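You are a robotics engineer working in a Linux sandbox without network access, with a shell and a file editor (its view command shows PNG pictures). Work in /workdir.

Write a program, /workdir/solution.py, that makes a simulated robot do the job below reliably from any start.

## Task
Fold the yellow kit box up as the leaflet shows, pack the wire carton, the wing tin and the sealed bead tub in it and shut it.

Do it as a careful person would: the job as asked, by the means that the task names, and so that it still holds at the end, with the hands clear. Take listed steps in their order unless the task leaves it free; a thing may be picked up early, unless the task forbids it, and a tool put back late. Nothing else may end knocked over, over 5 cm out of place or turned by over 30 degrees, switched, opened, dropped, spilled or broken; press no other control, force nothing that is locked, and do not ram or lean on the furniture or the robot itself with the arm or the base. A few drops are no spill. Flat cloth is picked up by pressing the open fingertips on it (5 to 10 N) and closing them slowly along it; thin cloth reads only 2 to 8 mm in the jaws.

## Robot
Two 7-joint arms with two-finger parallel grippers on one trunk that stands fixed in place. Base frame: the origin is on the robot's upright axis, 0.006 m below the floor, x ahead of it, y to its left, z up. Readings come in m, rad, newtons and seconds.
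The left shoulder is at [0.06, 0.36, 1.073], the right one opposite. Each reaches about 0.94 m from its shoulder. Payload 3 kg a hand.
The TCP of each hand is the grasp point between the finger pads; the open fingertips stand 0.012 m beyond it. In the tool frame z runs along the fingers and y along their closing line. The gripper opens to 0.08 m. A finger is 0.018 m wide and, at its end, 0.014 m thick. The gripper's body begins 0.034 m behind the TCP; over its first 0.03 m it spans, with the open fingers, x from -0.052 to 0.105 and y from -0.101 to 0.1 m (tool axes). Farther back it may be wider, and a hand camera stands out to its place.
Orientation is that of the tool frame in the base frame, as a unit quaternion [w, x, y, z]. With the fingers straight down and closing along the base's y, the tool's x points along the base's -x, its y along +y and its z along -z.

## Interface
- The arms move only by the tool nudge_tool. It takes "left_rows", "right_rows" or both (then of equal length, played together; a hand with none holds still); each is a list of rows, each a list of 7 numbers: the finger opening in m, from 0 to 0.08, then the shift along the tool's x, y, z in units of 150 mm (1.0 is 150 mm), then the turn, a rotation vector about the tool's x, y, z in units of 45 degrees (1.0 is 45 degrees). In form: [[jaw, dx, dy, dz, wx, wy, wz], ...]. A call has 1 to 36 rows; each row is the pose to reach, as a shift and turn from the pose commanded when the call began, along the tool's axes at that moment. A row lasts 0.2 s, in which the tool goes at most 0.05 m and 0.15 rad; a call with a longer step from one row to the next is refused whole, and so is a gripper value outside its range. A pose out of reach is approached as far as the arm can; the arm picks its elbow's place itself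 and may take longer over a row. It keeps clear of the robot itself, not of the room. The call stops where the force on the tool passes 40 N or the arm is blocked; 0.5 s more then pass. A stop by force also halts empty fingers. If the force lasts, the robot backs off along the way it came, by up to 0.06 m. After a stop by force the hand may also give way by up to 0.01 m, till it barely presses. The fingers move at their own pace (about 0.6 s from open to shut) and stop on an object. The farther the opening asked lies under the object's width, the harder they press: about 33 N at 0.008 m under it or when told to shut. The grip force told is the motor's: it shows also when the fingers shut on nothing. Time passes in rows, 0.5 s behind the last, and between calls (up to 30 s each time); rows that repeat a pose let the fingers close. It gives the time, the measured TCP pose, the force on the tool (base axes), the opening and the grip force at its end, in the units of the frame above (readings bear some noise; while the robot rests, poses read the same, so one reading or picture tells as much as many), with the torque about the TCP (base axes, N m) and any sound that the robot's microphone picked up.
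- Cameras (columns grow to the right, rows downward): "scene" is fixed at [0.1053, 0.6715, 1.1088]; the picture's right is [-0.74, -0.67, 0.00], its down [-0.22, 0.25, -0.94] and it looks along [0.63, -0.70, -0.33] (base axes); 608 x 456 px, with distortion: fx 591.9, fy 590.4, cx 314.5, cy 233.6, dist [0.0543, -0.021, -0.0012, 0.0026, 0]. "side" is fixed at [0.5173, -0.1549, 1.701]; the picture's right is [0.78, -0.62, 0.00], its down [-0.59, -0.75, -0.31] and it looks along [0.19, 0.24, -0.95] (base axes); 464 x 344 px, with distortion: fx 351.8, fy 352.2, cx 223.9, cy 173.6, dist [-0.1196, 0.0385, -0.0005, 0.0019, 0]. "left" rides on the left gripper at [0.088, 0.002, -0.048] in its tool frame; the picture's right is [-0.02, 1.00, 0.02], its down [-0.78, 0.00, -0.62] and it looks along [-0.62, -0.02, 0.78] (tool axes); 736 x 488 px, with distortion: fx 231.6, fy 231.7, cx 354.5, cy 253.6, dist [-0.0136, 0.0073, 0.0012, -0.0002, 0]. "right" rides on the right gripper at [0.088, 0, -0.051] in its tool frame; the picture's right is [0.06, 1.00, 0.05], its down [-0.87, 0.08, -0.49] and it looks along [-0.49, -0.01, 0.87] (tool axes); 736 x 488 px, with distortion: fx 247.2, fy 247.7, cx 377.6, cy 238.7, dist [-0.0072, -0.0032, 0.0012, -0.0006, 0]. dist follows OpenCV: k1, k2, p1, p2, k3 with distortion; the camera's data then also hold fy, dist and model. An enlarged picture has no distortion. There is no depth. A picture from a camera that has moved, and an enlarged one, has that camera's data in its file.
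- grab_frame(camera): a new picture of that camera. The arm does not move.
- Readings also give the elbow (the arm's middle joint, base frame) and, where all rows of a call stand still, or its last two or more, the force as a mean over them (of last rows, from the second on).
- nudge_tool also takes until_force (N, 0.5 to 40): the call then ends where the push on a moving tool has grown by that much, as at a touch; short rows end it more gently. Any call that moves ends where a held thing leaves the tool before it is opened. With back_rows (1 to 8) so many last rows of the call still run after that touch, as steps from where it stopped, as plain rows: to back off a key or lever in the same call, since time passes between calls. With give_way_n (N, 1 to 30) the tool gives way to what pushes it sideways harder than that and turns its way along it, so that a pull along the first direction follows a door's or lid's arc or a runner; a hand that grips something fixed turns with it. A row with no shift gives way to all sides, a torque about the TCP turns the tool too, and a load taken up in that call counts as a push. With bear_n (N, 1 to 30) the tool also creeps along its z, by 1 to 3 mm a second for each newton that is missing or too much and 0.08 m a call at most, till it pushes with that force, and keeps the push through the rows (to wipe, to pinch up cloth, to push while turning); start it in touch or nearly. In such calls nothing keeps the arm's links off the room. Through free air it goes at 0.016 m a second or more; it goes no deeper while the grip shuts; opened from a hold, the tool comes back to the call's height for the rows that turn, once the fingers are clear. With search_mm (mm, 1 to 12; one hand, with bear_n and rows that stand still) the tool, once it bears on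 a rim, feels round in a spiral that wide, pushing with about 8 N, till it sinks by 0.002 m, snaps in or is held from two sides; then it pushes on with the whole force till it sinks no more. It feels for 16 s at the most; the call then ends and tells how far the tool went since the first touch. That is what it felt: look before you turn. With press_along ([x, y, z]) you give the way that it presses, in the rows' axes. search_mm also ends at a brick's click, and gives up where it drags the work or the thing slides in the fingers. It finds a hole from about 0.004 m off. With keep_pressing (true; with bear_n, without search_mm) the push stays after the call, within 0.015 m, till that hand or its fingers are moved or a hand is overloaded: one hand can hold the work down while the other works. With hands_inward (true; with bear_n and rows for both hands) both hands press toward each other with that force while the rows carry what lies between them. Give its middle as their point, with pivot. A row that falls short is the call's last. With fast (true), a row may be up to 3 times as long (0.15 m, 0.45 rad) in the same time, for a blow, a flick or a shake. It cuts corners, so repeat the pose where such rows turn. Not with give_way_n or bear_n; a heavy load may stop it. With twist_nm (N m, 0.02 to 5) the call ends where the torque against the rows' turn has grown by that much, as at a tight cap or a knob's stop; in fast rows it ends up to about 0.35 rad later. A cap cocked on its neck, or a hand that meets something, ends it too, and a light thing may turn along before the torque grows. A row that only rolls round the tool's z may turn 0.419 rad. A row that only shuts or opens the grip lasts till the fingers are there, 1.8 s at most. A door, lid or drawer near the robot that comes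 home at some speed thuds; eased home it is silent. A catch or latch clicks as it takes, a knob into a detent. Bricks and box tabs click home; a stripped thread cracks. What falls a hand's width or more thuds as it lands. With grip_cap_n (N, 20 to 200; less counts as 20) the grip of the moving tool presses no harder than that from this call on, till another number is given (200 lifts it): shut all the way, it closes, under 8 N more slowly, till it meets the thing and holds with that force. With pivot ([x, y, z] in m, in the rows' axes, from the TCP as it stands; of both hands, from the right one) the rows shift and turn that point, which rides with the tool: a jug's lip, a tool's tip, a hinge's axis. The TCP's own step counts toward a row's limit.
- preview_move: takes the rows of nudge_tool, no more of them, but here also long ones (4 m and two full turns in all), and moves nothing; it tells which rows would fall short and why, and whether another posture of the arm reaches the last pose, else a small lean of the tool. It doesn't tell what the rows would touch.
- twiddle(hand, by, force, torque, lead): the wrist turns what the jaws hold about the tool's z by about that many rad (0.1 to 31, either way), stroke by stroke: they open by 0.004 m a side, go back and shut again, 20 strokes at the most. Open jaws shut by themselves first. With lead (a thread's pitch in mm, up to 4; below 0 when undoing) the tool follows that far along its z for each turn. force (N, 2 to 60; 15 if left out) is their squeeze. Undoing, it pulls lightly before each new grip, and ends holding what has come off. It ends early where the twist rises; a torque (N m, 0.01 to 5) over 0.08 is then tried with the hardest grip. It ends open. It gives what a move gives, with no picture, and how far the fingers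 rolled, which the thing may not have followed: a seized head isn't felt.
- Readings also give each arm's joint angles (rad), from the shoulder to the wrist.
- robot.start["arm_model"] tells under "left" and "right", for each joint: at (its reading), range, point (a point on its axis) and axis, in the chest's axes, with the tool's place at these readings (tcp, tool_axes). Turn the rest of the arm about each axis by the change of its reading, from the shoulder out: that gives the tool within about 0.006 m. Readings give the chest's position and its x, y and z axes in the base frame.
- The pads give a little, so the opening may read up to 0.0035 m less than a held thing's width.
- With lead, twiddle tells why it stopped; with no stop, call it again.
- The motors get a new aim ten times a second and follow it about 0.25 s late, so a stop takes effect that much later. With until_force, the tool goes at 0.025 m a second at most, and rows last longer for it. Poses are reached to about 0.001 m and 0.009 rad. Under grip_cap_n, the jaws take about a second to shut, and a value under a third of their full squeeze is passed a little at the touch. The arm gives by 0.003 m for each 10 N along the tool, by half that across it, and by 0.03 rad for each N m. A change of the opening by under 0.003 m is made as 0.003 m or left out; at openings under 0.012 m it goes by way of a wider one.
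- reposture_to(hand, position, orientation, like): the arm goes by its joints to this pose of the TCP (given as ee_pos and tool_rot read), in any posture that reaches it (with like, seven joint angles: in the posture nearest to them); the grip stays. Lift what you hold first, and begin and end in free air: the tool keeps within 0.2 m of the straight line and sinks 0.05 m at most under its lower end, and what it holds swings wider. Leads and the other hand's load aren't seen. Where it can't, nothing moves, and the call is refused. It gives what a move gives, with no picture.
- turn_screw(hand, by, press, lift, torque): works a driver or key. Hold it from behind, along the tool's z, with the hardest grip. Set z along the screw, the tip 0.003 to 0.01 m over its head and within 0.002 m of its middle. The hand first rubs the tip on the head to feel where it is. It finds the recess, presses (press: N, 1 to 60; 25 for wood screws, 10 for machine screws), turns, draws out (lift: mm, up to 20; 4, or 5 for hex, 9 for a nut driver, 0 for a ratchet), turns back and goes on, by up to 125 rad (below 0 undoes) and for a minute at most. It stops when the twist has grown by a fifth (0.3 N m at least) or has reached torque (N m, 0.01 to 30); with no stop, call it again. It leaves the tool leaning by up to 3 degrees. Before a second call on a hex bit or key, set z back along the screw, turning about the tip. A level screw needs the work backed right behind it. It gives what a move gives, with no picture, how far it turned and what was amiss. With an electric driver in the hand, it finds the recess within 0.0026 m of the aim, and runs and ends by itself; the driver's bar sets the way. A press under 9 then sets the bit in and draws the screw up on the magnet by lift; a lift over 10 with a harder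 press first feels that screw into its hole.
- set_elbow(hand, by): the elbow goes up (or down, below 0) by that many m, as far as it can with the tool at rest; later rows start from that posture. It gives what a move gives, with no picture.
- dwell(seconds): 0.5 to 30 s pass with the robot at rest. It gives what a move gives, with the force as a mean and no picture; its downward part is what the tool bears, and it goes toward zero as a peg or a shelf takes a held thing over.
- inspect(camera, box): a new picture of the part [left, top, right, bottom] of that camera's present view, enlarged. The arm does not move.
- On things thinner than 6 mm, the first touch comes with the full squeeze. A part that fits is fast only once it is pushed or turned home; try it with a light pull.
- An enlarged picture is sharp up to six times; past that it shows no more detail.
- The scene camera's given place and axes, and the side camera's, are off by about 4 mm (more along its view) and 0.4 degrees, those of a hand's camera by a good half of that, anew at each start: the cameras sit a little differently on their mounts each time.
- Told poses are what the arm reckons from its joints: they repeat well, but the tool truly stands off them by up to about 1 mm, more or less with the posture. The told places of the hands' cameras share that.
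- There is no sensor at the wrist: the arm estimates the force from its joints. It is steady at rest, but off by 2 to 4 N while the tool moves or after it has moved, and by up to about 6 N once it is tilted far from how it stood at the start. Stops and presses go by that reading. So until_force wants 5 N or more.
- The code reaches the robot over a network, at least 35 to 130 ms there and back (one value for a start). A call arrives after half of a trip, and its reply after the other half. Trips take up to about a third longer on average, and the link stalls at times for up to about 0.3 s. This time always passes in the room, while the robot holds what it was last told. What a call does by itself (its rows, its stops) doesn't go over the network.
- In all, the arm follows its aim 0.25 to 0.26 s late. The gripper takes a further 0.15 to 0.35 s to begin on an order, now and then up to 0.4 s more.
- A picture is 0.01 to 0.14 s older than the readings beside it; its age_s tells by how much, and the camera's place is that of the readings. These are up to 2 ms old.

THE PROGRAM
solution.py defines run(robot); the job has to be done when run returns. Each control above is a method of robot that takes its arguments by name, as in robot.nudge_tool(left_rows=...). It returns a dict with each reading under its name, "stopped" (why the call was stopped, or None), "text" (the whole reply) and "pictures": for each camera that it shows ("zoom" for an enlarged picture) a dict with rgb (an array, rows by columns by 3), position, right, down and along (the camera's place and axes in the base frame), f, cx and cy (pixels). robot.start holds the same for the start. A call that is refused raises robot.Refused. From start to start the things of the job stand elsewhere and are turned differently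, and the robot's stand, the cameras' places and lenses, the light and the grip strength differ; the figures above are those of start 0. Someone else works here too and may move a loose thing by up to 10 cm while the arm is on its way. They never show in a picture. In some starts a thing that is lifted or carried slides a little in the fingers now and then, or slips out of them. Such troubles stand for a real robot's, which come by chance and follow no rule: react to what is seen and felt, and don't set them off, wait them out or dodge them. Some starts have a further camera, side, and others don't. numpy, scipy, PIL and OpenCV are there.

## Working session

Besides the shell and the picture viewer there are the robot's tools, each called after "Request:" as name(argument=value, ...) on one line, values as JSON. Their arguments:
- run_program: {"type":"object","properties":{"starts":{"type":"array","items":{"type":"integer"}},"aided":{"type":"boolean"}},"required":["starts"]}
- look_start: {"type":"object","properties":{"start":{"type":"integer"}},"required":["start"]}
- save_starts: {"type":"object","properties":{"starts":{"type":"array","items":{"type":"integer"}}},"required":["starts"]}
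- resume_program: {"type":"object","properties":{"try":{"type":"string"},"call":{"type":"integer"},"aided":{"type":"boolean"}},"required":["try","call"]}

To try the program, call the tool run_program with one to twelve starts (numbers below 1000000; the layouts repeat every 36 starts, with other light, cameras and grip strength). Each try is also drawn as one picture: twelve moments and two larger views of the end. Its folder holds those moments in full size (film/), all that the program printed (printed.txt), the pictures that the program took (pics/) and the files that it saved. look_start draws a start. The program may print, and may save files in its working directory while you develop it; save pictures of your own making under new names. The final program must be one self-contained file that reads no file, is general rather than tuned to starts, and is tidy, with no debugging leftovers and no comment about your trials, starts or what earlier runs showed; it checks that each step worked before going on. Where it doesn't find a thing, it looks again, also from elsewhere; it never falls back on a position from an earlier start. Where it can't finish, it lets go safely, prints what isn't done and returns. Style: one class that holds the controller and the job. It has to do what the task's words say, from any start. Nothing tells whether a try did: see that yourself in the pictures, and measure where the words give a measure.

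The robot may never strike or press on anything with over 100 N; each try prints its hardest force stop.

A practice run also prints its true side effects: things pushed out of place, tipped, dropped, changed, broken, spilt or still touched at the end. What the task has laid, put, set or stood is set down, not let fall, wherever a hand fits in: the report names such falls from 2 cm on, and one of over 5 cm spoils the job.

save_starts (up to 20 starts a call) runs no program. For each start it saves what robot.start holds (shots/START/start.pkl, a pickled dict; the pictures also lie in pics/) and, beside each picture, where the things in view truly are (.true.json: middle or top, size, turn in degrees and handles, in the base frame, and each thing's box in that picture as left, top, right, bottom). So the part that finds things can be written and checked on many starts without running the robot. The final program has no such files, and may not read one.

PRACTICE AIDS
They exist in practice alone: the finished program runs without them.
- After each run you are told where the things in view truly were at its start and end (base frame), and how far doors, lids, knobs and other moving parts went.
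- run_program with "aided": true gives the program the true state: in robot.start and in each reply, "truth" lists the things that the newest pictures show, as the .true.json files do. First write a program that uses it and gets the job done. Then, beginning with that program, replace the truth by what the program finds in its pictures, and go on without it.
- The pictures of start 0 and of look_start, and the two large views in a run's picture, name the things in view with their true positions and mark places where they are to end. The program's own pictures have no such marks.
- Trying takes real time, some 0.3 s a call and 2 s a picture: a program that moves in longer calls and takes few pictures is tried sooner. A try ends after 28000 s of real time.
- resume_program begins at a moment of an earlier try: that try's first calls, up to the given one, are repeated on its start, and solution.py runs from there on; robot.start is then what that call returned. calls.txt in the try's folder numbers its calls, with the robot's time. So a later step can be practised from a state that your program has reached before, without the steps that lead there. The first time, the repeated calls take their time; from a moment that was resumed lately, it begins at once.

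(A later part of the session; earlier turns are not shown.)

```bash
cd /workdir && sed -n 420,860p dev/sol.py
```

```text
        view = max(views, key=lambda view: view.eye[0])
        bare = cv2.morphologyEx(np.uint8(bare_bench(view)), cv2.MORPH_OPEN, np.ones((5, 5)))
        points = vec(*((column, row) for row, column in enumerate(bare.argmax(1))
                       if column > 8 and view.seen[row, column - 8])).reshape(-1, 2) + view.corner[:2]
        points = points[points[:, 0] < self.box['x'] - 40]
        lines = product(np.arange(-20, 20, .5), np.arange(self.box['x'] - 350, self.box['x'], 2))
        near = max((abs(points @ (cos(a), sin(a)) - distance) < 3 for a, distance in lines), key=np.sum)
        if near.sum() < 80:
            raise Setback("the bench's edge is not to be seen")
        slope, x = np.polyfit(points[near, 1], points[near, 0], 1)
        self.edge_yaw = bearing((1, -slope))
        self.edge = x * cos(self.edge_yaw)

    def spot_things(self, picture, middle, half):
        """The middle, turn and size of each of the three things that the picture shows."""
        views = [plan_view(picture, vec(*middle[:2], self.box['z'] + z), half) for z in (1, THING_HEIGHT)]
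        found = {}
        for thing, size in ((CARTON, (46, 46)), (TIN, (53, 36)), (TUB, (33, 33))):
            mask = thing_mask(views[1], thing) & (thing == TUB or thing_mask(views[0], thing))
            mask = cv2.morphologyEx(np.uint8(mask), cv2.MORPH_CLOSE, np.ones((7, 7)))
            mask = cv2.morphologyEx(mask, cv2.MORPH_OPEN, np.ones((3, 3)))
            least = 11
            for contour in cv2.findContours(mask, cv2.RETR_LIST, cv2.CHAIN_APPROX_NONE)[0]:
                centre, sides, turn = cv2.minAreaRect(contour)
                place = views[0].corner + (*centre, -1)
                misfit = abs(vec(max(sides), min(sides)) - size).max()
                if misfit < least and -5 < self.on_bench(place)[0] < 400:
                    least, found[thing] = misfit, (place, turn, vec(*sides) + 10 * (thing == TUB))
        return found

    def find_things(self, wanted, middle):
        """Looks round from above until all the wanted things are seen."""
        missing = set(wanted)
        for du, dv in ((0, 0), (60, -120), (-40, 120), (0, 300), (0, 500)):
            point = middle + rz(self.edge_yaw) @ (du, dv, 250)
            hand, camera = (RIGHT, 270) if point[1] < 120 else (LEFT, 90)
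            found = self.spot_things(self.picture_over(hand, point, camera), point, 300)
            self.things.update({thing: found[thing] for thing in missing & set(found)})
            missing -= set(found)
            if not missing:
                return
        raise Setback(f'not found: {", ".join(sorted(missing))}')

    def survey(self):
        pictures = [{**picture, 'eye': 1000 * vec(*picture['position'])}
                    for picture in self.robot.start['pictures'].values()]
        lowest = min(pose.p[2] for pose in self.pose.values())
        guesses = []
        for z in lowest - np.arange(150, 400, 20):
            views = [plan_view(picture, vec(650, 50, z), 520) for picture in pictures]
            guesses.append(self.search(views, {**self.box, 'x': 650, 'y': 50, 'z': z}, range(0, 360, 8)))
        self.box = max(guesses, key=lambda entry: entry[0])[1]
        self.look('z')
        touch = lambda z: self.eased(LEFT, Pose(self.at(0, 0, z + 12), aim(130), 0))
        self.move(LEFT, touch(35))
        if not self.go(LEFT, touch(-20), step=3, until_force=6):
            raise Setback('the bench was not felt')
        p, R = self.measured(LEFT)
        self.box['z'] = (p + R @ TIP)[2] - CARD
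        self.find_edge(self.look(calibrate=True))
        self.find_things(THINGS, self.bench(150, self.on_bench(self.at(0, BALANCE_Y))[1] - 290))

    # Moving the box

    def lane(self):
        """The place along the bench for the box: near the robot's middle but clear of the things."""
        clear = [self.on_bench(place)[1] + norm(size) / 2 + 124 for place, _, size in self.things.values()]
        return max(*clear, self.on_bench(vec(550, 20, 0))[1])

    def drag_to_edge(self):
        """Drags the flat blank under the fingertips until its near side overhangs the bench."""
        places = [self.on_bench(place) for place, _, _ in self.things.values()]
        goal = self.bench(39, max(v + np.sqrt(max(0, 280 ** 2 - (u - 39) ** 2)) for u, v in places))
        least = min(bearing(goal - vec(170, 360, 0)) + 35, 32)
        yaw = np.clip(wrap(self.box['yaw'], 0, 180), least, 35)
        offsets, gyration = vec(-61, 132), 190
        response = vec(np.full(2, gyration ** 2), -offsets) / (gyration ** 2 + offsets ** 2)
        for _ in range(12):
            shift, turn = goal - self.at(0, BALANCE_Y), wrap(yaw - self.box['yaw'], 0, 180)
            if norm(shift) < 10 and abs(turn) < 6:
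                return
            across = rz(self.box['yaw'])[:, 0]
            strokes = np.linalg.solve(response, [shift @ across, np.radians(turn)])
            k = np.argmax(abs(strokes))
            wasteful = strokes[k] * (shift @ across) < abs(strokes[k]) * min(abs(strokes[k]), 80) / 2
            if strokes.prod() < 0 and abs(strokes).min() > 12 and wasteful:
                k = 1 - k
            stroke = (shift + (strokes[k] - shift @ across) * across) / .9
            stroke *= min(1, 90 / norm(stroke))
            start = self.at(0, BALANCE_Y + offsets[k], 12) - .3 * stroke
            press = lambda part, z: self.eased(LEFT, Pose(start + part * stroke + z * UP, aim(130), 0))
            self.move(LEFT, press(0, 14))
            self.go(LEFT, *(press(0, z) for z in (8, 5, 2.5, .5, .5)), press(1, .5), press(1, .5), press(1, 20), step=15)
            self.look()
        raise Setback('the blank does not follow the fingers')

    def hold(self, hand, side, y=0, camera=90):
        """Grips a raised side wall. Gives the function that tells the hand's pose for an angle of that wall."""
        g = SIGN[side]
        pose = lambda angle, r=30, jaw=0: self.panel_pose(side, angle, (r, g * y, 0), g * camera, jaw=jaw)
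        self.grip(hand, pose(self.box[side], 70, 34), pose(self.box[side], jaw=34), height=200)
        return pose

    def bring(self, u, yaw):
        """Slides the box by a raised side wall to its lane, with the floor's middle at u, turned by yaw to the edge."""
        goal, yaw = self.bench(u, self.lane()), yaw + self.edge_yaw
        for _ in range(4):
            start, turn = self.box['yaw'], wrap(yaw - self.box['yaw'])
            if norm(goal - self.at(0, 0)) < 12 and abs(turn) < 6:
                return
            side = max(HANDS, key=lambda wall: (self.box[wall] > 45, SIGN[wall] * sin(start + turn / 2 - 15)))
            self.hold(LEFT, side, 0 if self.clicked else 35, 90 if wrap(start, 90) < 190 or abs(turn) < 30
                      or side == LEFT else -90)
            p, R, _ = self.pose[LEFT]
            p, R = (p - self.at(0, 0)) @ rz(start), rz(-start) @ R
            first, last = self.at(0, BALANCE_Y), goal + rz(yaw) @ (0, BALANCE_Y, 0)
            pivot = first if self.box[OTHER[side]] < 45 else last
            stops = [(first + k * (pivot - first), start + k * turn, 2) for k in np.linspace(0, 1, int(abs(turn) / 5) + 2)]
            path = []
            for balance, heading, lift in stops + [(last, yaw, 2), (last, yaw, 0)]:
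                x, y, _ = balance - rz(heading) @ (0, BALANCE_Y, 0)
                self.box.update(x=x, y=y, yaw=heading)
                path.append(self.box_pose(p + lift * UP, R, tool=TCP))
            self.go(LEFT, *path, step=15)
            self.box['yaw'] = bearing((self.pose[LEFT].R @ R.T)[:, 0])
            self.release(LEFT)
            self.look(side)
        raise Setback('the box does not come into place')

    # Folding

    def crease(self, hand, pose, start, top, end, seconds):
        """Folds a gripped panel, holds it while the crease sets and eases it back to where it will rest."""
        self.go(hand, *map(pose, sweep(start, top)))
        self.check_grip(hand)
        self.wait(seconds)
        self.go(hand, *map(pose, sweep(top, end)))

    def raise_side(self, side):
        g, angle = SIGN[side], self.box[side]
        if self.box[OTHER[side]] < 45:
            if angle < 25:
                self.drag_to_edge()
            hand, angle, t, camera, slant = LEFT, max(angle, 15), 42 * g, -90, 0
        else:
            self.bring(-15, -90)
            hand, angle, t, camera, slant = side, max(angle, 5), -50 * g, -90 * g, 22
        pose = lambda a, out=0, n=0, jaw=0: self.panel_pose(
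            side, a, (35 + out, t - g * out * sin(slant), n), camera, slant, jaw)
        self.grip(hand, pose(angle, 34, -4 if slant else -8, 38), pose(angle, jaw=38))
        self.crease(hand, pose, angle, 120, 75, 15)
        self.release(hand)
        self.box[side] = 70

    def fold_ears(self, side):
        g, holder = SIGN[side], OTHER[side]
        self.bring(-15, -90)
        self.park(side)
        held = self.hold(holder, holder)
        if side == RIGHT and self.box[side] < 76:
            self.go(holder, held(88))
            self.steepen(side)
        self.go(holder, held(70))
        for f in (1, -1):
            push = lambda inward, out, z=16: self.eased(side, self.box_pose(
                (g * (77.5 - inward), f * (68.5 + out), z), ry(10 * g) @ rx(-18 * f) @ aim(90 - 90 * g)))
            self.move(side, push(-22, 50, 65), 110)
            self.go(side, push(-22, 50), push(12, 48), push(26, 32), push(34, 15), push(38, 0), step=12)
            self.go(side, push(32, -13), push(22 - 3 * f, -22), step=8)
            self.wait(10)
            self.go(side, push(38, 0), push(38, 32), push(38, 32, 62), push(-22, 32, 65))
            self.check_grip(holder)
        self.park(side)
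        self.release(holder)
        self.box.update({f'{side} back ear': 94, f'{side} front ear': 88})

    def steepen(self, side):
        """Pushes a side wall far over, so that it rests nearly upright."""
        g = SIGN[side]
        push = lambda a, r=37: self.box_pose(
            vec(g, 1, 1) * (vec(76.5, 45, 1.5) + ry(-a) @ (r, 0, -1.5)), ry(33 * g) @ aim(90 - 90 * g), tool=(-9, 0, 12))
        self.move(side, push(42, 48))
        self.go(side, *map(push, (55, 70, 85, 100, 112, 124, 131, 137), (42, 39, 36, 34, 34, 35, 36, 37)), step=9)
        self.wait(15)
        self.go(side, *map(push, (120, 100, 80, 60)))
        self.box[side] = 80

    def raise_front(self):
        self.bring(-15, -90)
        self.go(LEFT, self.hold(LEFT, LEFT, 45)(87))
        pose = lambda a, r=76, t=60, jaw=0: self.panel_pose('front', a, (r, t, 0), -90, -80, jaw)
        angle = max(0, self.box['front'])
        self.grip(RIGHT, pose(angle, 88, 105, 30), pose(angle, jaw=30))
        self.crease(RIGHT, pose, angle, 99, 58, 8)
        self.release(RIGHT)
        self.park(RIGHT)
        self.release(LEFT)
        self.box['front'] = 51

    def roll_front(self):
        """Rolls the inner wall over the front ears, pinches it upright and presses its tabs into their slots."""
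        self.bring(50, -40)
        self.go(LEFT, self.hold(LEFT, LEFT, 45)(87))
        finger = lambda y, z, lean=25, jaw=36: self.box_pose(
            (42 + lean / 3, y - 14 - jaw / 2, z), ry(lean) @ aim(180), jaw)
        self.move(RIGHT, finger(-140, 76))
        self.go(RIGHT, finger(-110, 82), finger(-85, 87), finger(-69, 88), step=12)
        self.go(RIGHT, *(finger(-69 + 33 * sin(a), 56 + 33 * cos(a)) for a in range(20, 91, 10)), finger(-27, 54), step=8)
        self.go(RIGHT, finger(-27, 42), step=5)
        self.release(LEFT)
        self.park(LEFT)
        self.go(RIGHT, finger(-27, 35, 0), finger(-26, 20, 0), step=5)
        for y, z, jaw in ((-33, 18, 27), (-42, 16, 18), (-55, 16, 0)):
            self.go(RIGHT, finger(y, z, 0, jaw), step=5)
        self.wait(1)
        self.check_grip(RIGHT, 7, 12)
        self.release(RIGHT, 40, 60)
        self.box.update(front=90, top=82, inner=98, left=89, right=89)

    def lock_front(self):
        self.bring(50, -40)
        press = lambda z: self.box_pose((0, -68, z), aim(180))
        self.park(LEFT)
        self.move(RIGHT, press(62))
        self.go(RIGHT, press(41), press(41), step=2)
        self.go(RIGHT, press(70))

    def raise_back(self):
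        """Lifts the back wall by the lid's flap, then folds the flap. The flap keeps its spring: it holds the lid shut."""
        self.bring(-27, 25)
        self.park(LEFT)
        wall = lambda z: self.box_pose((-77, -36, z), aim(-90, 20, -90), 30)
        self.grip(RIGHT, wall(65), wall(22))
        pose = lambda back, a=0, r=28, n=0, jaw=0: self.panel_pose('flap', a, (r, -3, n), 90, 0, jaw, back=back, lid=0)
        back = self.box['back']
        self.grip(LEFT, pose(back, 4, 65, -4, 30), pose(back, 4, 28, -2, 30))
        self.crease(LEFT, pose, back + 2, 94, 25, 10)
        self.go(LEFT, *(pose(25, a) for a in sweep(0, 96)), *(pose(25 + 27 * k, 96 - 46 * k) for k in sweep(0, 1, .15)))
        self.check_grip(LEFT)
        self.release(LEFT, 50)
        self.release(RIGHT)
        self.box.update(back=43, flap=48)

    def fold_wings(self):
        """Folds each wing nearly flat on the lid, so that it rests just past square and finds its way into the box."""
        self.bring_for_lid()

        def pose(hand, a, r=28, jaw=0, n=0):
            return self.panel_pose(f'{OTHER[hand]} wing', a, (r, -78 * SIGN[hand], n), -90 * SIGN[hand], 0, jaw,
                                   back=56, lid=0)

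        def both(r, jaw, n=0, step=12):
            while self.go_together({hand: [pose(hand, 0, r, jaw, n)] for hand in HANDS}, step):
                pass

        for hand in HANDS:
            self.move(hand, pose(hand, 0, 75, 76, -12), 230)
        both(28, 76, -12)
        both(28, 0)
        for hand in HANDS:
            self.check_grip(hand)
        for hand in HANDS:
            self.crease(hand, lambda a: pose(hand, a), 0, 102, 58, 4)
            self.jaws(hand, 30)
            self.go(hand, *(pose(hand, a, 65, 30) for a in sweep(58, 0, 15)), pose(hand, 0, 40, 30, 8))
            self.go(hand, pose(hand, 0, 0, 30, 8), pose(hand, 0, -4, 30, 11), pose(hand, 0, -16, 30, 11), step=6)
            for r, jaw, n in ((-16, 22, 8), (-20, 15, 5), (-29, 15, 6)):
                while self.go(hand, pose(hand, 0, r, jaw, n), step=4):
                    pass
        self.wait(15)
        both(-17, 15, 6, 4)
        both(-17, 28, 11)
        both(-17, 70, 12)
        both(50, 70, 12)
        self.box.update({'left wing': 97, 'right wing': 97})

    def bring_for_lid(self):
        self.bring(max(70, 615 - self.bench(0, self.lane())[0]), 60 - self.edge_yaw)

    # Packing

    def slot(self, width, length):
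        """Where the next thing goes in the box and the camera's bearing there. Its width lies between the fingers."""
        if len(self.packed) < 2:
            return 45 - width / 2, (length / 2 + 3) * (1 if self.packed else -1) + 2, 270
        return length / 2 - 61, -4, 180

    def choose_grip(self, thing, picture):
        """The least leant grip that is in reach, here and in the box, and keeps the hand off all that stands near."""
        place, turn, size = self.things[thing]
        view = plan_view(picture, place, 150)
        heights = CLUTTER_HEIGHT * cv2.morphologyEx(np.uint8(view.seen & ~bare_bench(view)), cv2.MORPH_OPEN, np.ones((7, 7)))
        heights[cv2.dilate(silhouette(view, self.box), np.ones((17, 17))) > 0] = WALL
        for other in sorted(self.things.keys() - self.packed.keys(), key=thing.__eq__):
            middle, angle, sides = self.things[other]
            corners = vec(*product((-.5, .5), (-.5, .5), (0, 1))) * (*sides + 12, THING_HEIGHT + 4)
            outline = cv2.convexHull(np.int32(project(view, middle + corners @ rz(angle).T)))
            cv2.fillConvexPoly(heights, outline, 0 if other == thing else THING_HEIGHT + 4)
        options = []
        for hand, k, lean, toward in product(HANDS, range(12), range(0, 30, 4), range(0, 360, 30)):
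            camera = turn + 30 * k
            if (k % 3 and thing != TUB or abs(lean * sin(toward)) > 8.5 or toward and not lean
                    or abs(wrap(camera - 180 - 60 * SIGN[hand])) > 140):
                continue
            length, width = np.roll(size, k // 3)
            R = aim(camera, lean, camera + toward)
            pose = Pose(place + (10 + lean / 8) * UP - R @ (0, 0, 7), R, min(80, width + 16))
            x, y, heading = self.slot(width, length)
            far = max(self.overreach(hand, pose), self.overreach(hand, self.box_pose((x, y, 8), aim(heading))))
            fingers = [(side, end * (pose.jaw / 2 + thick), z) for side in (-9, 9) for end in (-1, 1)
                       for thick, z in ((0, 7), (14, 7), (26, -23))]
            hull = pose.p + np.r_[HAND_HULL, fingers] @ R.T - view.corner
            depth = heights[np.int32(hull[:, 1]), np.int32(hull[:, 0])] + 1 - hull[:, 2]
            cost = lean + 2 * abs(lean * sin(toward)) + 10 * max(0, far) + 10 * np.maximum(depth, 0).sum()
            cost += abs(wrap(camera - heading - self.box['yaw'])) / 60 + 3 * (hand == LEFT)
            options.append((cost, hand, pose, (x, y, heading)))
        return min(options, key=lambda option: option[0])[1:]

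    def pack(self, thing):
        self.bring_for_lid()
        self.find_things([thing], self.things[thing][0])
        picture = self.picture_over(RIGHT, self.things[thing][0] + 200 * UP, 270)
        hand, pose, (x, y, heading) = self.choose_grip(thing, picture)
        place = self.things[thing][0]
        self.park(OTHER[hand])
        self.move(hand, pose._replace(p=pose.p + 45 * UP), 200)
        if self.go(hand, pose, until_force=10):
            raise Setback(f'the fingers met something at the {thing}')
        self.jaws(hand, 0, grip_cap_n=20)
        self.check_grip(hand, 28, 62)
        width = self.opening(hand)
        over = lambda z: self.box_pose((x, y, z), aim(heading))
        lifted = self.shifted(hand, 54)
        first, last = (wrap(bearing(p.R[:, 0]), 180 + 60 * SIGN[hand]) for p in (pose, over(0)))
        path = [self.eased(hand, Pose(lifted.p + k * (over(60).p - lifted.p), aim(first + k * (last - first)), 0))
                for k in np.linspace(0, 1, 9)[1:]]
        if self.go(hand, lifted, *path, over(60), over(26), step=20):
            raise Setback(f'the {thing} slipped out')
        self.go(hand, over(7), step=3, until_force=6)
        self.jaws(hand, width + 7, grip_cap_n=200)
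        self.go(hand, self.shifted(hand, 60), step=12)
        self.packed[thing] = x, y

    # Shutting

    def lid_point(self, panel, r, n, **bends):
        """Box y and z of a point of the lid or the flap, with the back wall upright unless told otherwise."""
        p, R = frame(panel, {**self.box, 'x': 0, 'y': 0, 'z': 0, 'yaw': 0, 'back': 90, **bends})
        return (p + R @ (r, 0, n))[1:]

    def shut(self):
        self.bring_for_lid()
        self.park(LEFT)
        thumb = lambda z: self.box_pose((-68, -35, z), ry(-70) @ aim(0), tool=(-9, 0, 12))
        self.move(RIGHT, thumb(58))
        self.go(RIGHT, thumb(35), step=2.5)

        def rod(back, lid, x=45, r=95):
            gap = 1.5 + 9 * abs(cos(back + lid)) + 18 * abs(sin(back + lid))
            return self.box_pose((x, *self.lid_point('lid', r, -gap, back=back, lid=lid)), ry(80) @ aim(180))

        self.move(LEFT, rod(35, 0, 110))
        self.go(LEFT, *(rod(a, 0) for a in sweep(35, 90, 5)), *(rod(90, a) for a in sweep(0, 50, 4)), step=15)
        self.go(RIGHT, self.shifted(RIGHT, 12), self.shifted(RIGHT, 12, 50))
        self.go(LEFT, rod(90, 55, r=92), rod(90, 60, r=90), rod(90, 64, r=88), step=4)
        self.tuck()

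    def tuck(self):
        """One finger bends the flap in while the other bears on the lid. The left hand backs the box meanwhile."""
        def straddle(lid, flap, dy=0, dz=0):
            lean = np.degrees(np.arcsin((21 * sin(flap) - 1.5 * cos(flap) + 1.5) / 38)) + lid - 90
            y, z = self.lid_point('flap', 21, -1.5, lid=lid, flap=flap)
            return self.box_pose((0, y + dy, z + dz), rx(lean) @ ry(-18) @ aim(180), 38, (8, -19, 12))

        self.move(RIGHT, straddle(66, 50, 0, 25), 200)
        self.go(RIGHT, straddle(66, 50), step=5)
        self.go(LEFT, self.shifted(LEFT, 12), self.shifted(LEFT, 12, 70))
        backing = lambda y: self.box_pose((0, y, 38), rx(-18) @ ry(15) @ aim(90), tool=(-9, 0, 12))
        self.move(LEFT, backing(170), 110)
        self.go(LEFT, backing(95))
        self.go(LEFT, backing(73), step=5)
        self.go(RIGHT, *(straddle(66, a) for a in range(50, 106, 5)), *(straddle(a, 105) for a in range(66, 78)),
                straddle(77, 105), straddle(77, 105, -7, 1), step=4)
        self.go(LEFT, backing(150))
        self.park(LEFT)
        _, y, z = (self.pose[RIGHT].p + self.pose[RIGHT].R @ (8, 19, 12) - self.at(0, 0)) @ rz(self.box['yaw'])
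        press = lambda z: self.box_pose((0, y, z), rx(-10) @ ry(-18) @ aim(180), 38, (8, 19, 12))
        self.go(RIGHT, press(z), step=4)
        self.go(RIGHT, press(WALL), step=2)
        self.wait(15)
        self.go(RIGHT, press(80), step=8)
        self.box.update(back=87, lid=93, flap=86)

    # The job

    def steps(self):
        """Each step's name, action, the panels to measure after it, and the test that it is done."""
        box = lambda *panels: min(self.box[panel] for panel in panels)
        for side in sorted(HANDS, key=lambda wall: self.at(SIGN[wall], 0)[0]):
            yield f'raise the {side} side', lambda: self.raise_side(side), HANDS, lambda: box(side) > 55
        for side in HANDS:
            ears = f'{side} front ear', f'{side} back ear'
            yield f'fold the {side} ears in', lambda: self.fold_ears(side), HANDS + ears, lambda: box(*ears) > 60
        yield 'raise the front wall', self.raise_front, HANDS + ('front',), lambda: box('front') > 35
        yield 'roll the inner wall over', self.roll_front, ('front', 'top'), lambda: box('front', 'top') > 65
        yield 'click the tabs home', self.lock_front, (), lambda: self.clicked
        yield 'raise the back wall', self.raise_back, ('back', 'flap'), lambda: box('back', 'flap') > 25
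        wings = 'left wing', 'right wing'
        yield 'fold the wings in', self.fold_wings, ('back', 'flap') + wings, lambda: box(*wings) > 80
        for thing in sorted(THINGS, key=lambda name: self.things[name][0][0]):
            yield f'pack the {thing}', lambda: self.pack(thing), ('back',), lambda: thing in self.packed
        yield 'shut the lid', self.shut, ('back', 'lid'), lambda: box('back') + box('lid') > 175

    def work(self):
        name = 'find the box and the things'
        try:
            self.survey()
            for name, act, panels, done in self.steps():
                self.attempt(name, act, panels, done)
        except Setback as setback:
            self.let_go()
            print(f'Not done: {name}, and all after it ({setback}).')

    def attempt(self, name, act, panels, done):
        reason = 'it did not hold'
        for _ in range(3):
            if done():
                return
            try:
                act()
            except Setback as setback:
                reason = setback
                self.let_go()
            self.look(*panels)
        if not done():
            raise Setback(reason)


def run(robot):
    BoxPacker(robot).work()
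```

```bash
cd /workdir && cat dev/core.py && cat dev/job.py
```

```text
import numpy as np
from scipy.optimize import least_squares
from scipy.spatial.transform import Rotation as Rot
A=lambda *v: np.array(v if len(v)>1 else v[0],float)
np.set_printoptions(precision=1,suppress=True,linewidth=200)
def Rz(a): return Rot.from_euler('z',a,degrees=True).as_matrix()
def Ry(a): return Rot.from_euler('y',a,degrees=True).as_matrix()
def Rx(a): return Rot.from_euler('x',a,degrees=True).as_matrix()
sin=lambda a:np.sin(np.radians(a)); cos=lambda a:np.cos(np.radians(a))
wrap=lambda a,m=0:(a-m+180)%360-180+m
FLIP=np.diag([1.,-1,-1]); UP=A(0,0,1)
HANDS=('left','right'); SIDE={'left':1,'right':-1}; OTHER={'left':'right','right':'left'}
def aim(cam,lean=0,toward=0): return Rz(toward)@Ry(lean)@Rz(cam-toward)@FLIP
def log(*a):
    with open('log.txt','a') as f: print(*a,file=f)
MODEL={"left": {"at": [0.2042, -0.16266, 0.09966, 2.49181, 0.02217, 0.81228, 0.28693], "range": [[-2.86234, 2.86234], [-1.72788, 1.72788], [-2.86234, 2.86234], [0.10472, 3.03687], [-2.86234, 2.86234], [-0.57596, 3.12414], [-3.64774, 2.07694]], "point": [[0.06, 0.36, 0.0], [0.06, 0.36, 0.0], [0.0099, 0.3704, 0.3118], [0.0876, 0.3459, 0.3251], [0.4087, 0.2491, 0.1207], [0.4087, 0.2491, 0.1207], [0.493, 0.2242, 0.0136]], "axis": [[0.0, 0.0, -1.0], [0.2028, 0.9792, 0.0], [0.1585, -0.0328, -0.9868], [0.2979, 0.9545, 0.0161], [-0.6958, 0.2056, 0.6882], [0.2833, 0.959, 0.0], [0.0005, -0.0001, 1.0]], "tcp": [0.493, 0.2242, -0.0864], "tool_axes": [[-1.0, 0.0003, 0.0005], [0.0003, 1.0, 0.0001], [-0.0005, 0.0001, -1.0]]}, "right": {"at": [0.01658, 0.03142, 0.01117, 2.2033, -0.00052, 0.9074, 0.0288], "range": [[-2.86234, 2.86234], [-1.72788, 1.72788], [-2.86234, 2.86234], [0.10472, 3.03687], [-2.86234, 2.86234], [-0.57596, 3.12414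], [-3.64774, 2.07694]], "point": [[0.06, -0.36, 0.0], [0.06, -0.36, 0.0], [0.0699, -0.3598, 0.3158], [0.1523, -0.3576, 0.3133], [0.5055, -0.3477, 0.1416], [0.5055, -0.3477, 0.1416], [0.5934, -0.3453, 0.0346]], "axis": [[0.0, 0.0, 1.0], [-0.0165, 0.9999, 0.0], [0.0314, 0.0005, 0.9995], [-0.0276, 0.9996, 0.0004], [0.7873, 0.022, -0.6161], [-0.028, 0.9996, -0.0001], [-0.0004, -0.0001, -1.0]], "tcp": [0.5934, -0.3453, -0.0654], "tool_axes": [[-1.0, 0.0008, 0.0004], [0.0008, 1.0, -0.0001], [-0.0004, -0.0001, -1.0]]}}
HULL=A([(x,g*y,z) for g in(-1,0,1) for x,y,z in((20,101,-34),(-20,101,-34),(31,101,-60),(-31,101,-60),(-52,18,-34),(-52,18,-64),(105,22,-40),(105,22,-64))])
BOXES=A([((0,0,-72),(29,101,38)),((-26,0,-58),(26,18,24)),((88,0,-70),(17,22,35)),((0,0,-180),(42,42,75))])
SKIN=np.concatenate([c+np.stack(np.meshgrid(*[np.linspace(-k,k,int(k/7)+2) for k in e]),-1).reshape(-1,3) for c,e in BOXES])
def clear(a,b):
    X=(a[0]+SKIN@a[1].T-b[0])@b[1]
    return np.linalg.norm(np.maximum(abs(X[:,None]-BOXES[:,0])-BOXES[:,1],0),axis=2).min()
class Halt(Exception): pass
class Core:
    def __init__(s,robot):
        s.r=robot; s.last=robot.start; s.cmd={}; s.truth={}; s.take(robot.start)
        for h in HANDS: s.cmd[h]=s.meas(h)
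        s.jaw={h:(0 if s.last[h+'_finger_force']>8 else min(80,max(0,1000*s.last[h+'_opening']))) for h in HANDS}
        s.model=robot.start.get('arm_model') or MODEL; s.chest=A(robot.start['chest position'])
        s.table=745.4; s.edge=A(487,80); s.edge_yaw=0.
    def take(s,r):
        if 'left_ee_pos' in r: s.last=r
        for t in r.get('truth',[]) or []: s.truth[t['name']]=t
        return r
    def meas(s,h):
        w,x,y,z=s.last[h+'_tool_rot']; return 1000*A(s.last[h+'_ee_pos']),Rot.from_quat([x,y,z,w]).as_matrix()
    def go(s,W,step=30,turn=.14,quiet=False,**kw):
        P={h:[] for h in W}; cur={h:(*s.cmd[h],s.jaw[h]) for h in W}
        for i in range(len(next(iter(W.values())))):
            k=max(1,*(int(np.ceil(max(np.linalg.norm(W[h][i][0]-cur[h][0])/step,Rot.from_matrix(cur[h][1].T@W[h][i][1]).magnitude()/turn))) for h in W))
            for h in W:
                p,R,j=W[h][i]; p0,R0,j0=cur[h]; rv=Rot.from_matrix(R0.T@R).as_rotvec(); j=j0 if j is None else j
                P[h]+=[(p0+u*(p-p0),R0@Rot.from_rotvec(rv*u).as_matrix(),j) for u in np.arange(1,k+1)/k]; cur[h]=(p,R,j)
        N=len(next(iter(P.values())))
        gap=min(clear(*(P[h][i][:2] if h in P else s.cmd[h] for h in HANDS)) for i in range(N))
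        if gap<18: log('GAP %.0f'%gap)
        if gap<1: raise Halt('gap')
        for h in P:
            for p,R,j in P[h]:
                X=p+HULL@R.T; bad=(X[:,2]<s.table+1)&((X[:,:2]-s.edge)@Rz(s.edge_yaw)[:2,0]>-4)
                if bad.any(): raise Halt(f'table {h} {HULL[bad]} {X[bad]}')
        for a in range(0,N,36):
            args={}
            for h in W:
                p0,R0=s.cmd[h]
                args[h+'_rows']=[[j/1000,*map(float,R0.T@(p-p0)/150),*map(float,Rot.from_matrix(R0.T@R).as_rotvec()/(np.pi/4))] for p,R,j in P[h][a:a+36]]
            r=s.take(s.r.nudge_tool(**args,**kw)); far='out of reach' in r['text']
            for h in W:
                p,R,j=P[h][min(N,a+36)-1]; s.cmd[h]=(p,R); s.jaw[h]=j; e=s.meas(h)[0]-p
                ex=[l[:200] for l in r['text'].split('\n') if 'lick' in l or not l.startswith(('left_','right_','chest','time','stop','left joints','right joints'))]
                if not quiet or ex or r['stopped']: log(f" {h[0]} e={e} F={A(r[h+'_contact_force'])} o={r[h+'_opening']*1000:.1f}/{r[h+'_finger_force']:.0f}",(r['stopped'] or '')[:120],*ex)
                if r['stopped'] or far or 'bear_n' in kw: s.cmd[h]=s.meas(h)
            if far or r['stopped'] and 'until_force' not in kw and 'held thing' not in r['stopped']: raise Halt(r['stopped'] or 'reach')
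            if r['stopped']: break
        return r
    def split(s,h,R):
        z=-R[:,2]; ax=np.cross(UP,z); n=np.linalg.norm(ax); tilt=ax/max(n,1e-9)*np.arctan2(n,z[2])
        x=Rot.from_rotvec(-tilt).apply(R[:,0]); return tilt,wrap(np.degrees(np.arctan2(x[1],x[0])),180-62*SIDE[h])
    def check(s,h,path):
        p0,R0=s.cmd[h]
        T=s.r.preview_move(**{h+'_rows':[[.03,*map(float,R0.T@(p-p0)/150),*map(float,Rot.from_matrix(R0.T@R).as_rotvec()/(np.pi/4))] for p,R,j in path]})['text']; s.why=T
        return '.' if 'every row' in T else 'B' if "robot's body" in T else 'S' if 'stretched' in T else 'O' if 'other arm' in T else T.split('joint ')[1][0] if 'joint ' in T else 'x'
    def fly(s,h,pose,over=110): s.go({h:s.route(h,pose,over)},step=45,quiet=True)
    def route(s,h,pose,over=110):
        p,R,j=pose; p0,R0=s.cmd[h]; z=s.table+over
        a,b=A(*p0[:2],max(p0[2],z)),A(*p[:2],max(p[2],z)); (t0,y0),(t1,y1)=s.split(h,R0),s.split(h,R)
        n=int(1+abs(y1-y0)/40+np.linalg.norm(t1-t0)/.7)
        return [(a,R0,None)]+[(a+u*(b-a),Rot.from_rotvec(t0+u*(t1-t0)).as_matrix()@aim(y0+u*(y1-y0)),j) for u in np.arange(1,n+1)/n]+[pose]
    def posture(s,h,p,R):
        m=s.model[h]; axes=A(m['axis']); pts=1000*(A(m['point'])+s.chest); tcp=1000*(A(m['tcp'])+s.chest); lo,hi=A(m['range']).T
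        def miss(q):
            t,M=tcp,A(m['tool_axes']).T
            for J,c in list(zip(Rot.from_rotvec(axes*(q-m['at'])[:,None]).as_matrix(),pts))[::-1]: t,M=c+J@(t-c),J@M
            return np.r_[(t-p)/300,Rot.from_matrix(R@M.T).as_rotvec(),.02*q[2]]
        az=np.arctan2(*(p-200*R[:,2]-pts[0])[1::-1]); w=(Rot.from_euler('ZY',[az,2.6]).inv()*Rot.from_matrix(R)).as_euler('ZYZ')
        az,w=-SIDE[h]*az,w*(-SIDE[h],1,-SIDE[h])
        w[2]=np.radians(wrap(np.degrees(w[2]),-45))
        return least_squares(miss,np.clip([az,.3,0,2.3,*w],lo+.1,hi-.1),bounds=(lo+.05,hi-.05)).x
    def move(s,h,pose,over=150):
        p,R,j=pose; p0,R0=s.cmd[h]; z=s.table+over; b=A(*p[:2],max(p[2],z))
        s.go({h:[(A(*p0[:2],max(p0[2],z)),R0,j)]},step=45,quiet=True)
        x,y,z,w=map(float,Rot.from_matrix(R).as_quat()); q=s.posture(h,b,R)
        s.take(s.r.reposture_to(hand=h,position=(b/1000).tolist(),orientation=[w,x,y,z],like=q.tolist())); s.cmd[h]=(b,R)
        if abs(q-s.last[h+'_joint angles']).max()>.1: log('POSTURE',q.round(2).tolist()); s.q(h)
        if abs(q-s.last[h+'_joint angles']).max()>.6 or abs(q[2])>1: raise Halt('posture')
        if b[2]>p[2]: s.go({h:[pose]},step=40,quiet=True)
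    def park(s,h):
        g=SIDE[h]; s.move(h,(A(520,s.c[1]*.5+g*330,s.table+230),aim(180-60*g),80))
    def q(s,*hs):
        for h in hs or HANDS: log('   q',h[0],np.round(s.last[h+'_joint angles'],2).tolist(),np.round(1000*A(s.last[h+'_elbow'])))
    def at(s,x,y,z=0): return A(*s.c,s.table)+Rz(s.yaw)@A(x,y,z)
    def pose(s,p,R,j=None,o=(0,0,12)):
        R=Rz(s.yaw)@R; return s.at(*p)-R@A(o),R,j
    def ang(s,cam=None):
        r=s.take(s.r.grab_frame(camera=cam)) if cam else s.last; T=r.get('truth') or []
        log('   ANG',cam or '',' '.join(sorted(''.join(w[0] for w in t['name'][15:].split())+'=%.0f'%t['now'] for t in T if 'now' in t and abs(t['now'])>.9)),*[(*t['centre'],t['yaw'],t['tilt']) for t in T if t['name']=='yellow kit box'])
    def locate(s,cam='side'):
        s.ang(cam); t=s.truth['yellow kit box']; s.c=1000*A(t['centre'][:2]); s.yaw=t['yaw']
    def wait(s,t): s.take(s.r.dwell(seconds=t))
def run(robot):
    j=Job(robot)
    try: j.locate(); j.main()
    except Halt as e: log('HALT',e); j.q()
    for c in('scene','side','left','right'): j.ang(c)
ITEMS=('wire carton','wing tin','sealed bead tub')
class Steps(Core):
    def T(s,u,v): return s.edge+Rz(s.edge_yaw)[:2,:2]@A(u,v)
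    def uv(s,p): return Rz(-s.edge_yaw)[:2,:2]@(p[:2]-s.edge)
    def items(s): return [s.uv(1000*A(s.truth[n]['centre'])) for n in ITEMS if n in s.truth]
    def drag(s,h,com,yaw):
        for i in range(10):
            d=com-s.at(0,51)[:2]; a=wrap(yaw-s.yaw)
            if np.linalg.norm(d)<10 and abs(a)<6: return
            ex=Rz(s.yaw)[:2,0]; rho2=190.**2; r=A(-61,132)
            k=np.linalg.solve([rho2/(rho2+r*r),-r/(rho2+r*r)],[d@ex,np.radians(a)])
            n=int(np.argmax(abs(k)))
            if k[0]*k[1]<0 and abs(k).min()>12 and k[n]*(d@ex)<.5*abs(k[n])*min(abs(k[n]),80): n=1-n
            d=(d+(k[n]-d@ex)*ex)/.9; d*=min(1,90/np.linalg.norm(d)); log('drag',n,k,d)
            c0=s.at(0,51+r[n])[:2]-d*.3
            P=lambda u,z:(A(*(c0+u*d),s.table+z+12),aim(130),0)
            s.fly(h,P(0,12),35); s.go({h:[P(0,7),P(0,4.5),P(0,2.5),P(0,.5),P(0,.5),P(1,.5),P(1,.5),P(1,20)]},step=15,quiet=True); s.locate(None)
    def wall(s,g,a,y,cam,dg=0,r=35,j=0,hinge=76.5,dz=0):
        return s.pose((g*(hinge+r*cos(a)),y,1.5+r*sin(a)+dz),Ry(g*(90-a))@aim(cam,dg,cam),j,(0,0,0))
    def grip(s,h,j,n=1):
        s.go({h:[(*s.cmd[h],j)]*n},quiet=j>0)
    def carry(s,h,stops):
        p,R=s.cmd[h]; p=Rz(-s.yaw)@(p-s.at(0,0)); R=Rz(-s.yaw)@R; path=[]
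        for com,yaw in stops:
            c0,y0=s.at(0,51)[:2],s.yaw; n=int(abs(yaw-y0)/5)+1
            for u in np.arange(1,n+1)/n:
                s.yaw=y0+u*(yaw-y0); s.c=c0+u*(com-c0)-51*Rz(s.yaw)[:2,1]; path.append(s.pose(p+2*UP,R,None,(0,0,0)))
        s.go({h:path+[s.pose(p,R,None,(0,0,0))]},step=15)
    def leave(s,h,j=30,back=45):
        s.grip(h,j); p,R=s.cmd[h]; s.go({h:[(p-back*R[:,2],R,j)]},quiet=True)
    def sides(s):
        s.park('right'); it=s.items()
        vr=max(v+np.sqrt(max(0,280**2-(u-55)**2)) for u,v in it); vF=max(max(v for u,v in it)+185,s.uv(A(500,20))[1])
        com=s.T(55,vr); al=np.degrees(np.arctan2(com[1]-360,com[0]-170))
        s.drag('left',com,np.clip(s.yaw,min(al+35,32),35)); s.locate()
        s.fly('left',s.wall(-1,15,42,90,r=68,j=40,dz=-8)); s.go({'left':[s.wall(-1,15,42,90,j=40)]}); s.grip('left',0)
        s.go({'left':[s.wall(-1,a,42,90) for a in np.linspace(15,121,16)]}); s.ang('scene'); s.wait(15)
        s.go({'left':[s.wall(-1,a,42,90) for a in np.linspace(121,78,7)]})
        s.carry('left',[(com,s.edge_yaw-90),(s.T(51,vF),s.edge_yaw-90)]); s.leave('left'); s.park('left'); s.locate()
        W=lambda a,**k:s.wall(1,a,k.pop('y',-50),-90,22,**k)
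        s.fly('right',W(5,r=70,j=30,y=-64,dz=-3)); s.go({'right':[W(5,j=30)]}); s.grip('right',0)
        s.go({'right':[W(a) for a in np.linspace(5,119,17)]}); s.ang('scene'); s.wait(15)
        s.go({'right':[W(a) for a in np.linspace(119,75,7)]}); s.leave('right'); s.locate()
    def hold(s,h,a,y=0):
        g=-SIDE[h]; s.move(h,s.wall(g,a,y,90,r=75,j=36)); s.go({h:[s.wall(g,a,y,90,j=36,r=30)]},quiet=True); s.grip(h,0)
    def tip(s,h,a,y=0,j=0): s.go({h:[s.wall(-SIDE[h],a,y,90,r=30,j=j)]},turn=.1)
    def ears(s):
        for g,h in((-1,'left'),(1,'right')):
            o=OTHER[h]; s.hold(o,70)
            if g>0:
                s.tip(o,88)
                Q=lambda a,r=37:s.pose((g*(76.5+r*cos(a)+1.5*sin(a)),45,1.5+r*sin(a)-1.5*cos(a)),Ry(g*33)@aim(90-90*g),0,(-9,0,12))
                s.move(h,Q(42,48)); s.go({h:[Q(a,r) for a,r in((55,42),(70,39),(85,36),(100,34),(112,34),(124,35),(131,36),(137,37))]},step=9); s.ang(h); s.wait(15)
                s.go({h:[Q(a) for a in(120,100,80,60)]},quiet=True); s.ang(); s.tip(o,70)
            for f in(1,-1):
                P=lambda u,v,z=16:s.pose((g*(77.5-u),f*(68.5+v),z),Ry(g*10)@Rx(-f*18)@aim(90-90*g),0)
                (s.move if f>0>g else s.fly)(h,P(-22,50,65),150 if f>0>g else 80); s.go({h:[P(-22,50),P(12,48),P(26,32),P(34,15),P(38,0)]},step=12); s.ang()
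                s.go({h:[P(32,-13),P(22-3*f,-22)]},step=8); s.ang(); s.wait(10)
                s.go({h:[P(38,0),P(38,32),P(38,32,62),P(-22,32,65)]},quiet=True); s.ang()
            if g<0: s.leave(o); s.park(o); s.locate()
    def panel(s,az,hinge,a,y,cam,dg=0,r=35,j=0,dz=0,up=0):
        H=A(0,71.7,1.5)
        return s.pose(H+Rx(up)@(Rz(az)@A(hinge+r*cos(a),y,1.5+r*sin(a)+dz)-H),Rx(up)@Rz(az)@Ry(90-a)@aim(cam,dg,cam),j,(0,0,0))
    def raise_front(s):
        h='right'; s.grip('left',30); s.tip('left',70,45,30); s.grip('left',0); s.tip('left',87,45)
        W=lambda a,y=60,r=76,**k:s.panel(-90,71.7,a,y,-90,-80,r,**k)
        s.move(h,W(0,105,88,j=30)); s.go({h:[W(0,j=30)]}); s.grip(h,0); s.q()
        s.go({h:[W(a) for a in np.linspace(0,99,15)]}); s.ang('scene'); s.wait(8)
        s.go({h:[W(a) for a in np.linspace(99,58,7)]}); s.leave(h); s.ang(); s.park(h)
        s.carry('left',[(s.T(95,s.uv(s.c)[1]+45),s.edge_yaw-40)]); s.locate()
    def front(s):
        h,g='right',1
        def P(y,z,l,j=36,x=50): return s.pose((g*x,y-14-j/2,z),Ry(g*l)@aim(90+90*g),j)
        s.move(h,P(-140,76,25)); s.go({h:[P(-110,82,25),P(-85,87,25),P(-69,88,25)]},step=12); s.ang('scene'); s.q()
        s.go({h:[P(-69+33*sin(a),52+33*cos(a)+4,25) for a in range(20,51,10)]},step=8); s.ang('scene')
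        s.go({h:[P(-69+33*sin(a),52+33*cos(a)+4,25) for a in range(60,91,10)]+[P(-27,54,25)]},step=8); s.ang('scene'); s.q()
        s.go({h:[P(-27,42,25)]},step=5); s.ang('scene')
        s.leave('left'); s.park('left'); s.ang('scene')
        s.go({h:[P(-27,35,0,x=42),P(-26,20,0,x=42)]},step=5); s.ang('scene')
        for j,z in((27,18),(18,16),(0,16)): s.go({h:[P(-60+max(j,10)+(j-max(j,10))/2,z,0,j,x=42)]},step=5); s.ang(h)
        s.wait(1); s.ang(h); s.leave(h,40,60); s.locate()
        P=lambda z:s.pose((0,-68,z),aim(180),0); s.go({h:[P(70),P(55)]},quiet=True)
        for z in(48,45,42): s.go({h:[P(z)]},step=2); s.ang()
        s.go({h:[P(70)]},quiet=True); s.ang()
    def back(s):
        h='right'; P=lambda z,j:s.pose((-77,-36,z),aim(-90,20,-90),j); v=s.uv(s.c)[1]+45
        s.fly(h,P(65,30)); s.go({h:[P(22,30)]},quiet=True); s.grip(h,0)
        s.carry(h,[(s.T(35,v),s.edge_yaw+25)]); s.locate()
        h='left'; W=lambda b,a=0,r=28,**k:s.panel(90,249.7,a,-3,90,0,r,up=b,**k)
        s.move(h,W(0,4,65,j=30,dz=-4)); s.go({h:[W(0,4,j=30,dz=-2)]},quiet=True); s.grip(h,0)
        s.go({h:[W(b) for b in np.linspace(2,94,16)]}); s.ang('scene'); s.wait(10)
        s.go({h:[W(b) for b in np.linspace(94,25,12)]+[W(25,a) for a in np.linspace(0,96,14)]}); s.ang('scene')
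        s.go({h:[W(25+27*u,96-46*u) for u in np.linspace(0,1,8)]}); s.ang(); s.leave(h,50); s.park(h); s.ang('scene')
        h='right'; s.carry(h,[(s.T(55,v-20),s.edge_yaw+90)]); s.leave(h); s.park(h); s.locate()
    def wings(s):
        W=lambda h,a,r,j=0,dz=0:s.panel(90-90*SIDE[h],72,a,195*SIDE[h],90*SIDE[h],0,r,j,dz,54)
        for h in HANDS: s.move(h,W(h,0,75,70),190); s.q(h)
        s.go({h:[W(h,0,28,70)] for h in HANDS},quiet=True); s.go({h:[W(h,0,28)] for h in HANDS}); s.ang('scene')
        for h in HANDS:
            s.go({h:[W(h,a,28) for a in np.linspace(0,104,15)]}); s.ang(); s.q(h); s.wait(3)
            s.go({h:[W(h,a,28) for a in np.linspace(104,58,7)]},quiet=True); s.grip(h,30)
            s.go({h:[W(h,a,65,30) for a in np.linspace(58,0,5)]+[W(h,0,40,30,8)]},quiet=True); s.ang()
            s.go({h:[W(h,0,0,30,8),W(h,0,-4,30,11),W(h,0,-16,30,11)]},step=6); s.ang()
            s.go({h:[W(h,0,-16,22,8)]}); s.go({h:[W(h,0,-20,15,5)]}); s.ang(); s.go({h:[W(h,0,-29,15,6)]},step=4); s.ang('scene')
        s.wait(15); s.go({h:[W(h,0,-17,15,6)] for h in HANDS},step=4); s.ang()
        for r,j,dz in((-17,28,11),(-17,70,12),(50,70,12)): s.go({h:[W(h,0,r,j,dz)] for h in HANDS},step=12); s.ang()
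        for h in HANDS: s.park(h)
        s.locate()
    def pack(s):
        h='right'
        for name,spot,cam in(('wire carton',(-36,-12),180),('sealed bead tub',(36,-12),180),('wing tin',(0,35),-90)):
            t=s.truth[name]; c=1000*A(t['centre'][:2]); n=90 if 'carton' in name else 180; goal=s.yaw+cam%360
            a=goal if 'tub' in name else goal-45+(t['yaw']-goal+45+n/2)%n-n/2; w=1000*max(t['size'][:2]); log(name,t['size'],a)
            P=lambda z,j:(A(*c,s.table+z+12),aim(a),j); Q=lambda z,j:s.pose((*spot,z),aim(cam),j)
            s.move(h,P(40,80)); s.go({h:[P(6,80)]},step=10); s.go({h:[P(6,0)]},grip_cap_n=20)
            s.go({h:[P(60,0),Q(60,0),Q(14,0),Q(9.5,0)]},step=15); s.go({h:[Q(9.5,w+7)]}); s.go({h:[Q(70,w+7)]},step=12,grip_cap_n=200); s.locate()
        s.park(h)
    def lidpt(s,b,l,r,n):
        a=b+l; return A(71.7+45*cos(b)+r*cos(a)+n*sin(a),1.5+45*sin(b)+r*sin(a)-n*cos(a))
    def shut(s):
        h='right'; P=lambda z:s.pose((-68,-35,z),Ry(-70)@aim(0),0,(-9,0,12))
        s.move(h,P(58)); s.go({h:[P(46)]},step=5,quiet=True); s.go({h:[P(35)]},step=2); s.ang()
        h='left'
        P=lambda b,l,x=45,r=95:s.pose((x,*s.lidpt(b,l,r,1.5+9*abs(cos(b+l))+18*abs(sin(b+l)))),Ry(80)@aim(180),0)
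        s.move(h,P(35,0,110)); s.go({h:[P(35,0)]+[P(a,0) for a in range(40,91,5)]},step=15); s.ang()
        s.go({h:[P(90,l) for l in range(0,51,5)]},step=9); s.ang('right')
        p,R=s.cmd['right']; s.go({'right':[(p+10*UP,R,0),(p+10*UP-50*R[:,2],R,0)]},quiet=True); s.ang()
        s.go({h:[P(90,l,r=95-(l-50)/2) for l in(55,60,64)]},step=4); s.park('right'); s.locate()
        s.tuck()
    def tuck(s):
        h='right'
        def V(l,f,dy=0,dz=0):
            a=90+l+f; B=s.lidpt(90,l,133,0)+21*A(cos(a),sin(a))+1.5*A(sin(a),-cos(a))
            lean=np.degrees(np.arcsin((21*sin(f)-1.5*cos(f)+1.5)/38))-(90-l)
            return s.pose((0,B[0]+dy,B[1]+dz),Rx(lean)@Ry(-18)@aim(180),38,(8,-19,12))
        s.move(h,V(66,50,0,25),200); s.go({h:[V(66,50)]},step=5); s.ang('left')
        p,R=s.cmd['left']; s.go({'left':[(p+12*UP,R,0),(p+12*UP-70*R[:,2],R,0)]},quiet=True); s.ang(); s.park('left')
        Q=lambda y:s.pose((0,y,38),Rx(-18)@aim(90),0,(-9,0,12))
        s.move('left',Q(170),110); s.go({'left':[Q(95)]}); s.go({'left':[Q(73)]},step=5); s.ang('scene')
        s.go({h:[V(66,f) for f in range(50,106,5)]},step=4); s.ang('scene')
        s.go({h:[V(l,105) for l in range(66,78)]},step=4); s.ang('scene')
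        s.go({h:[V(77,105,-20,1)]},step=4); s.ang()
        for z in(-8,-16,-20,-23): s.go({h:[V(77,105,-20,z)]},step=2); s.ang()
        s.wait(15); s.go({h:[V(77,105,-20,30)]},step=4); s.ang('scene'); s.go({'left':[Q(100)]},step=4); s.ang(); s.park(h); s.park('left'); s.wait(30); s.locate()
```

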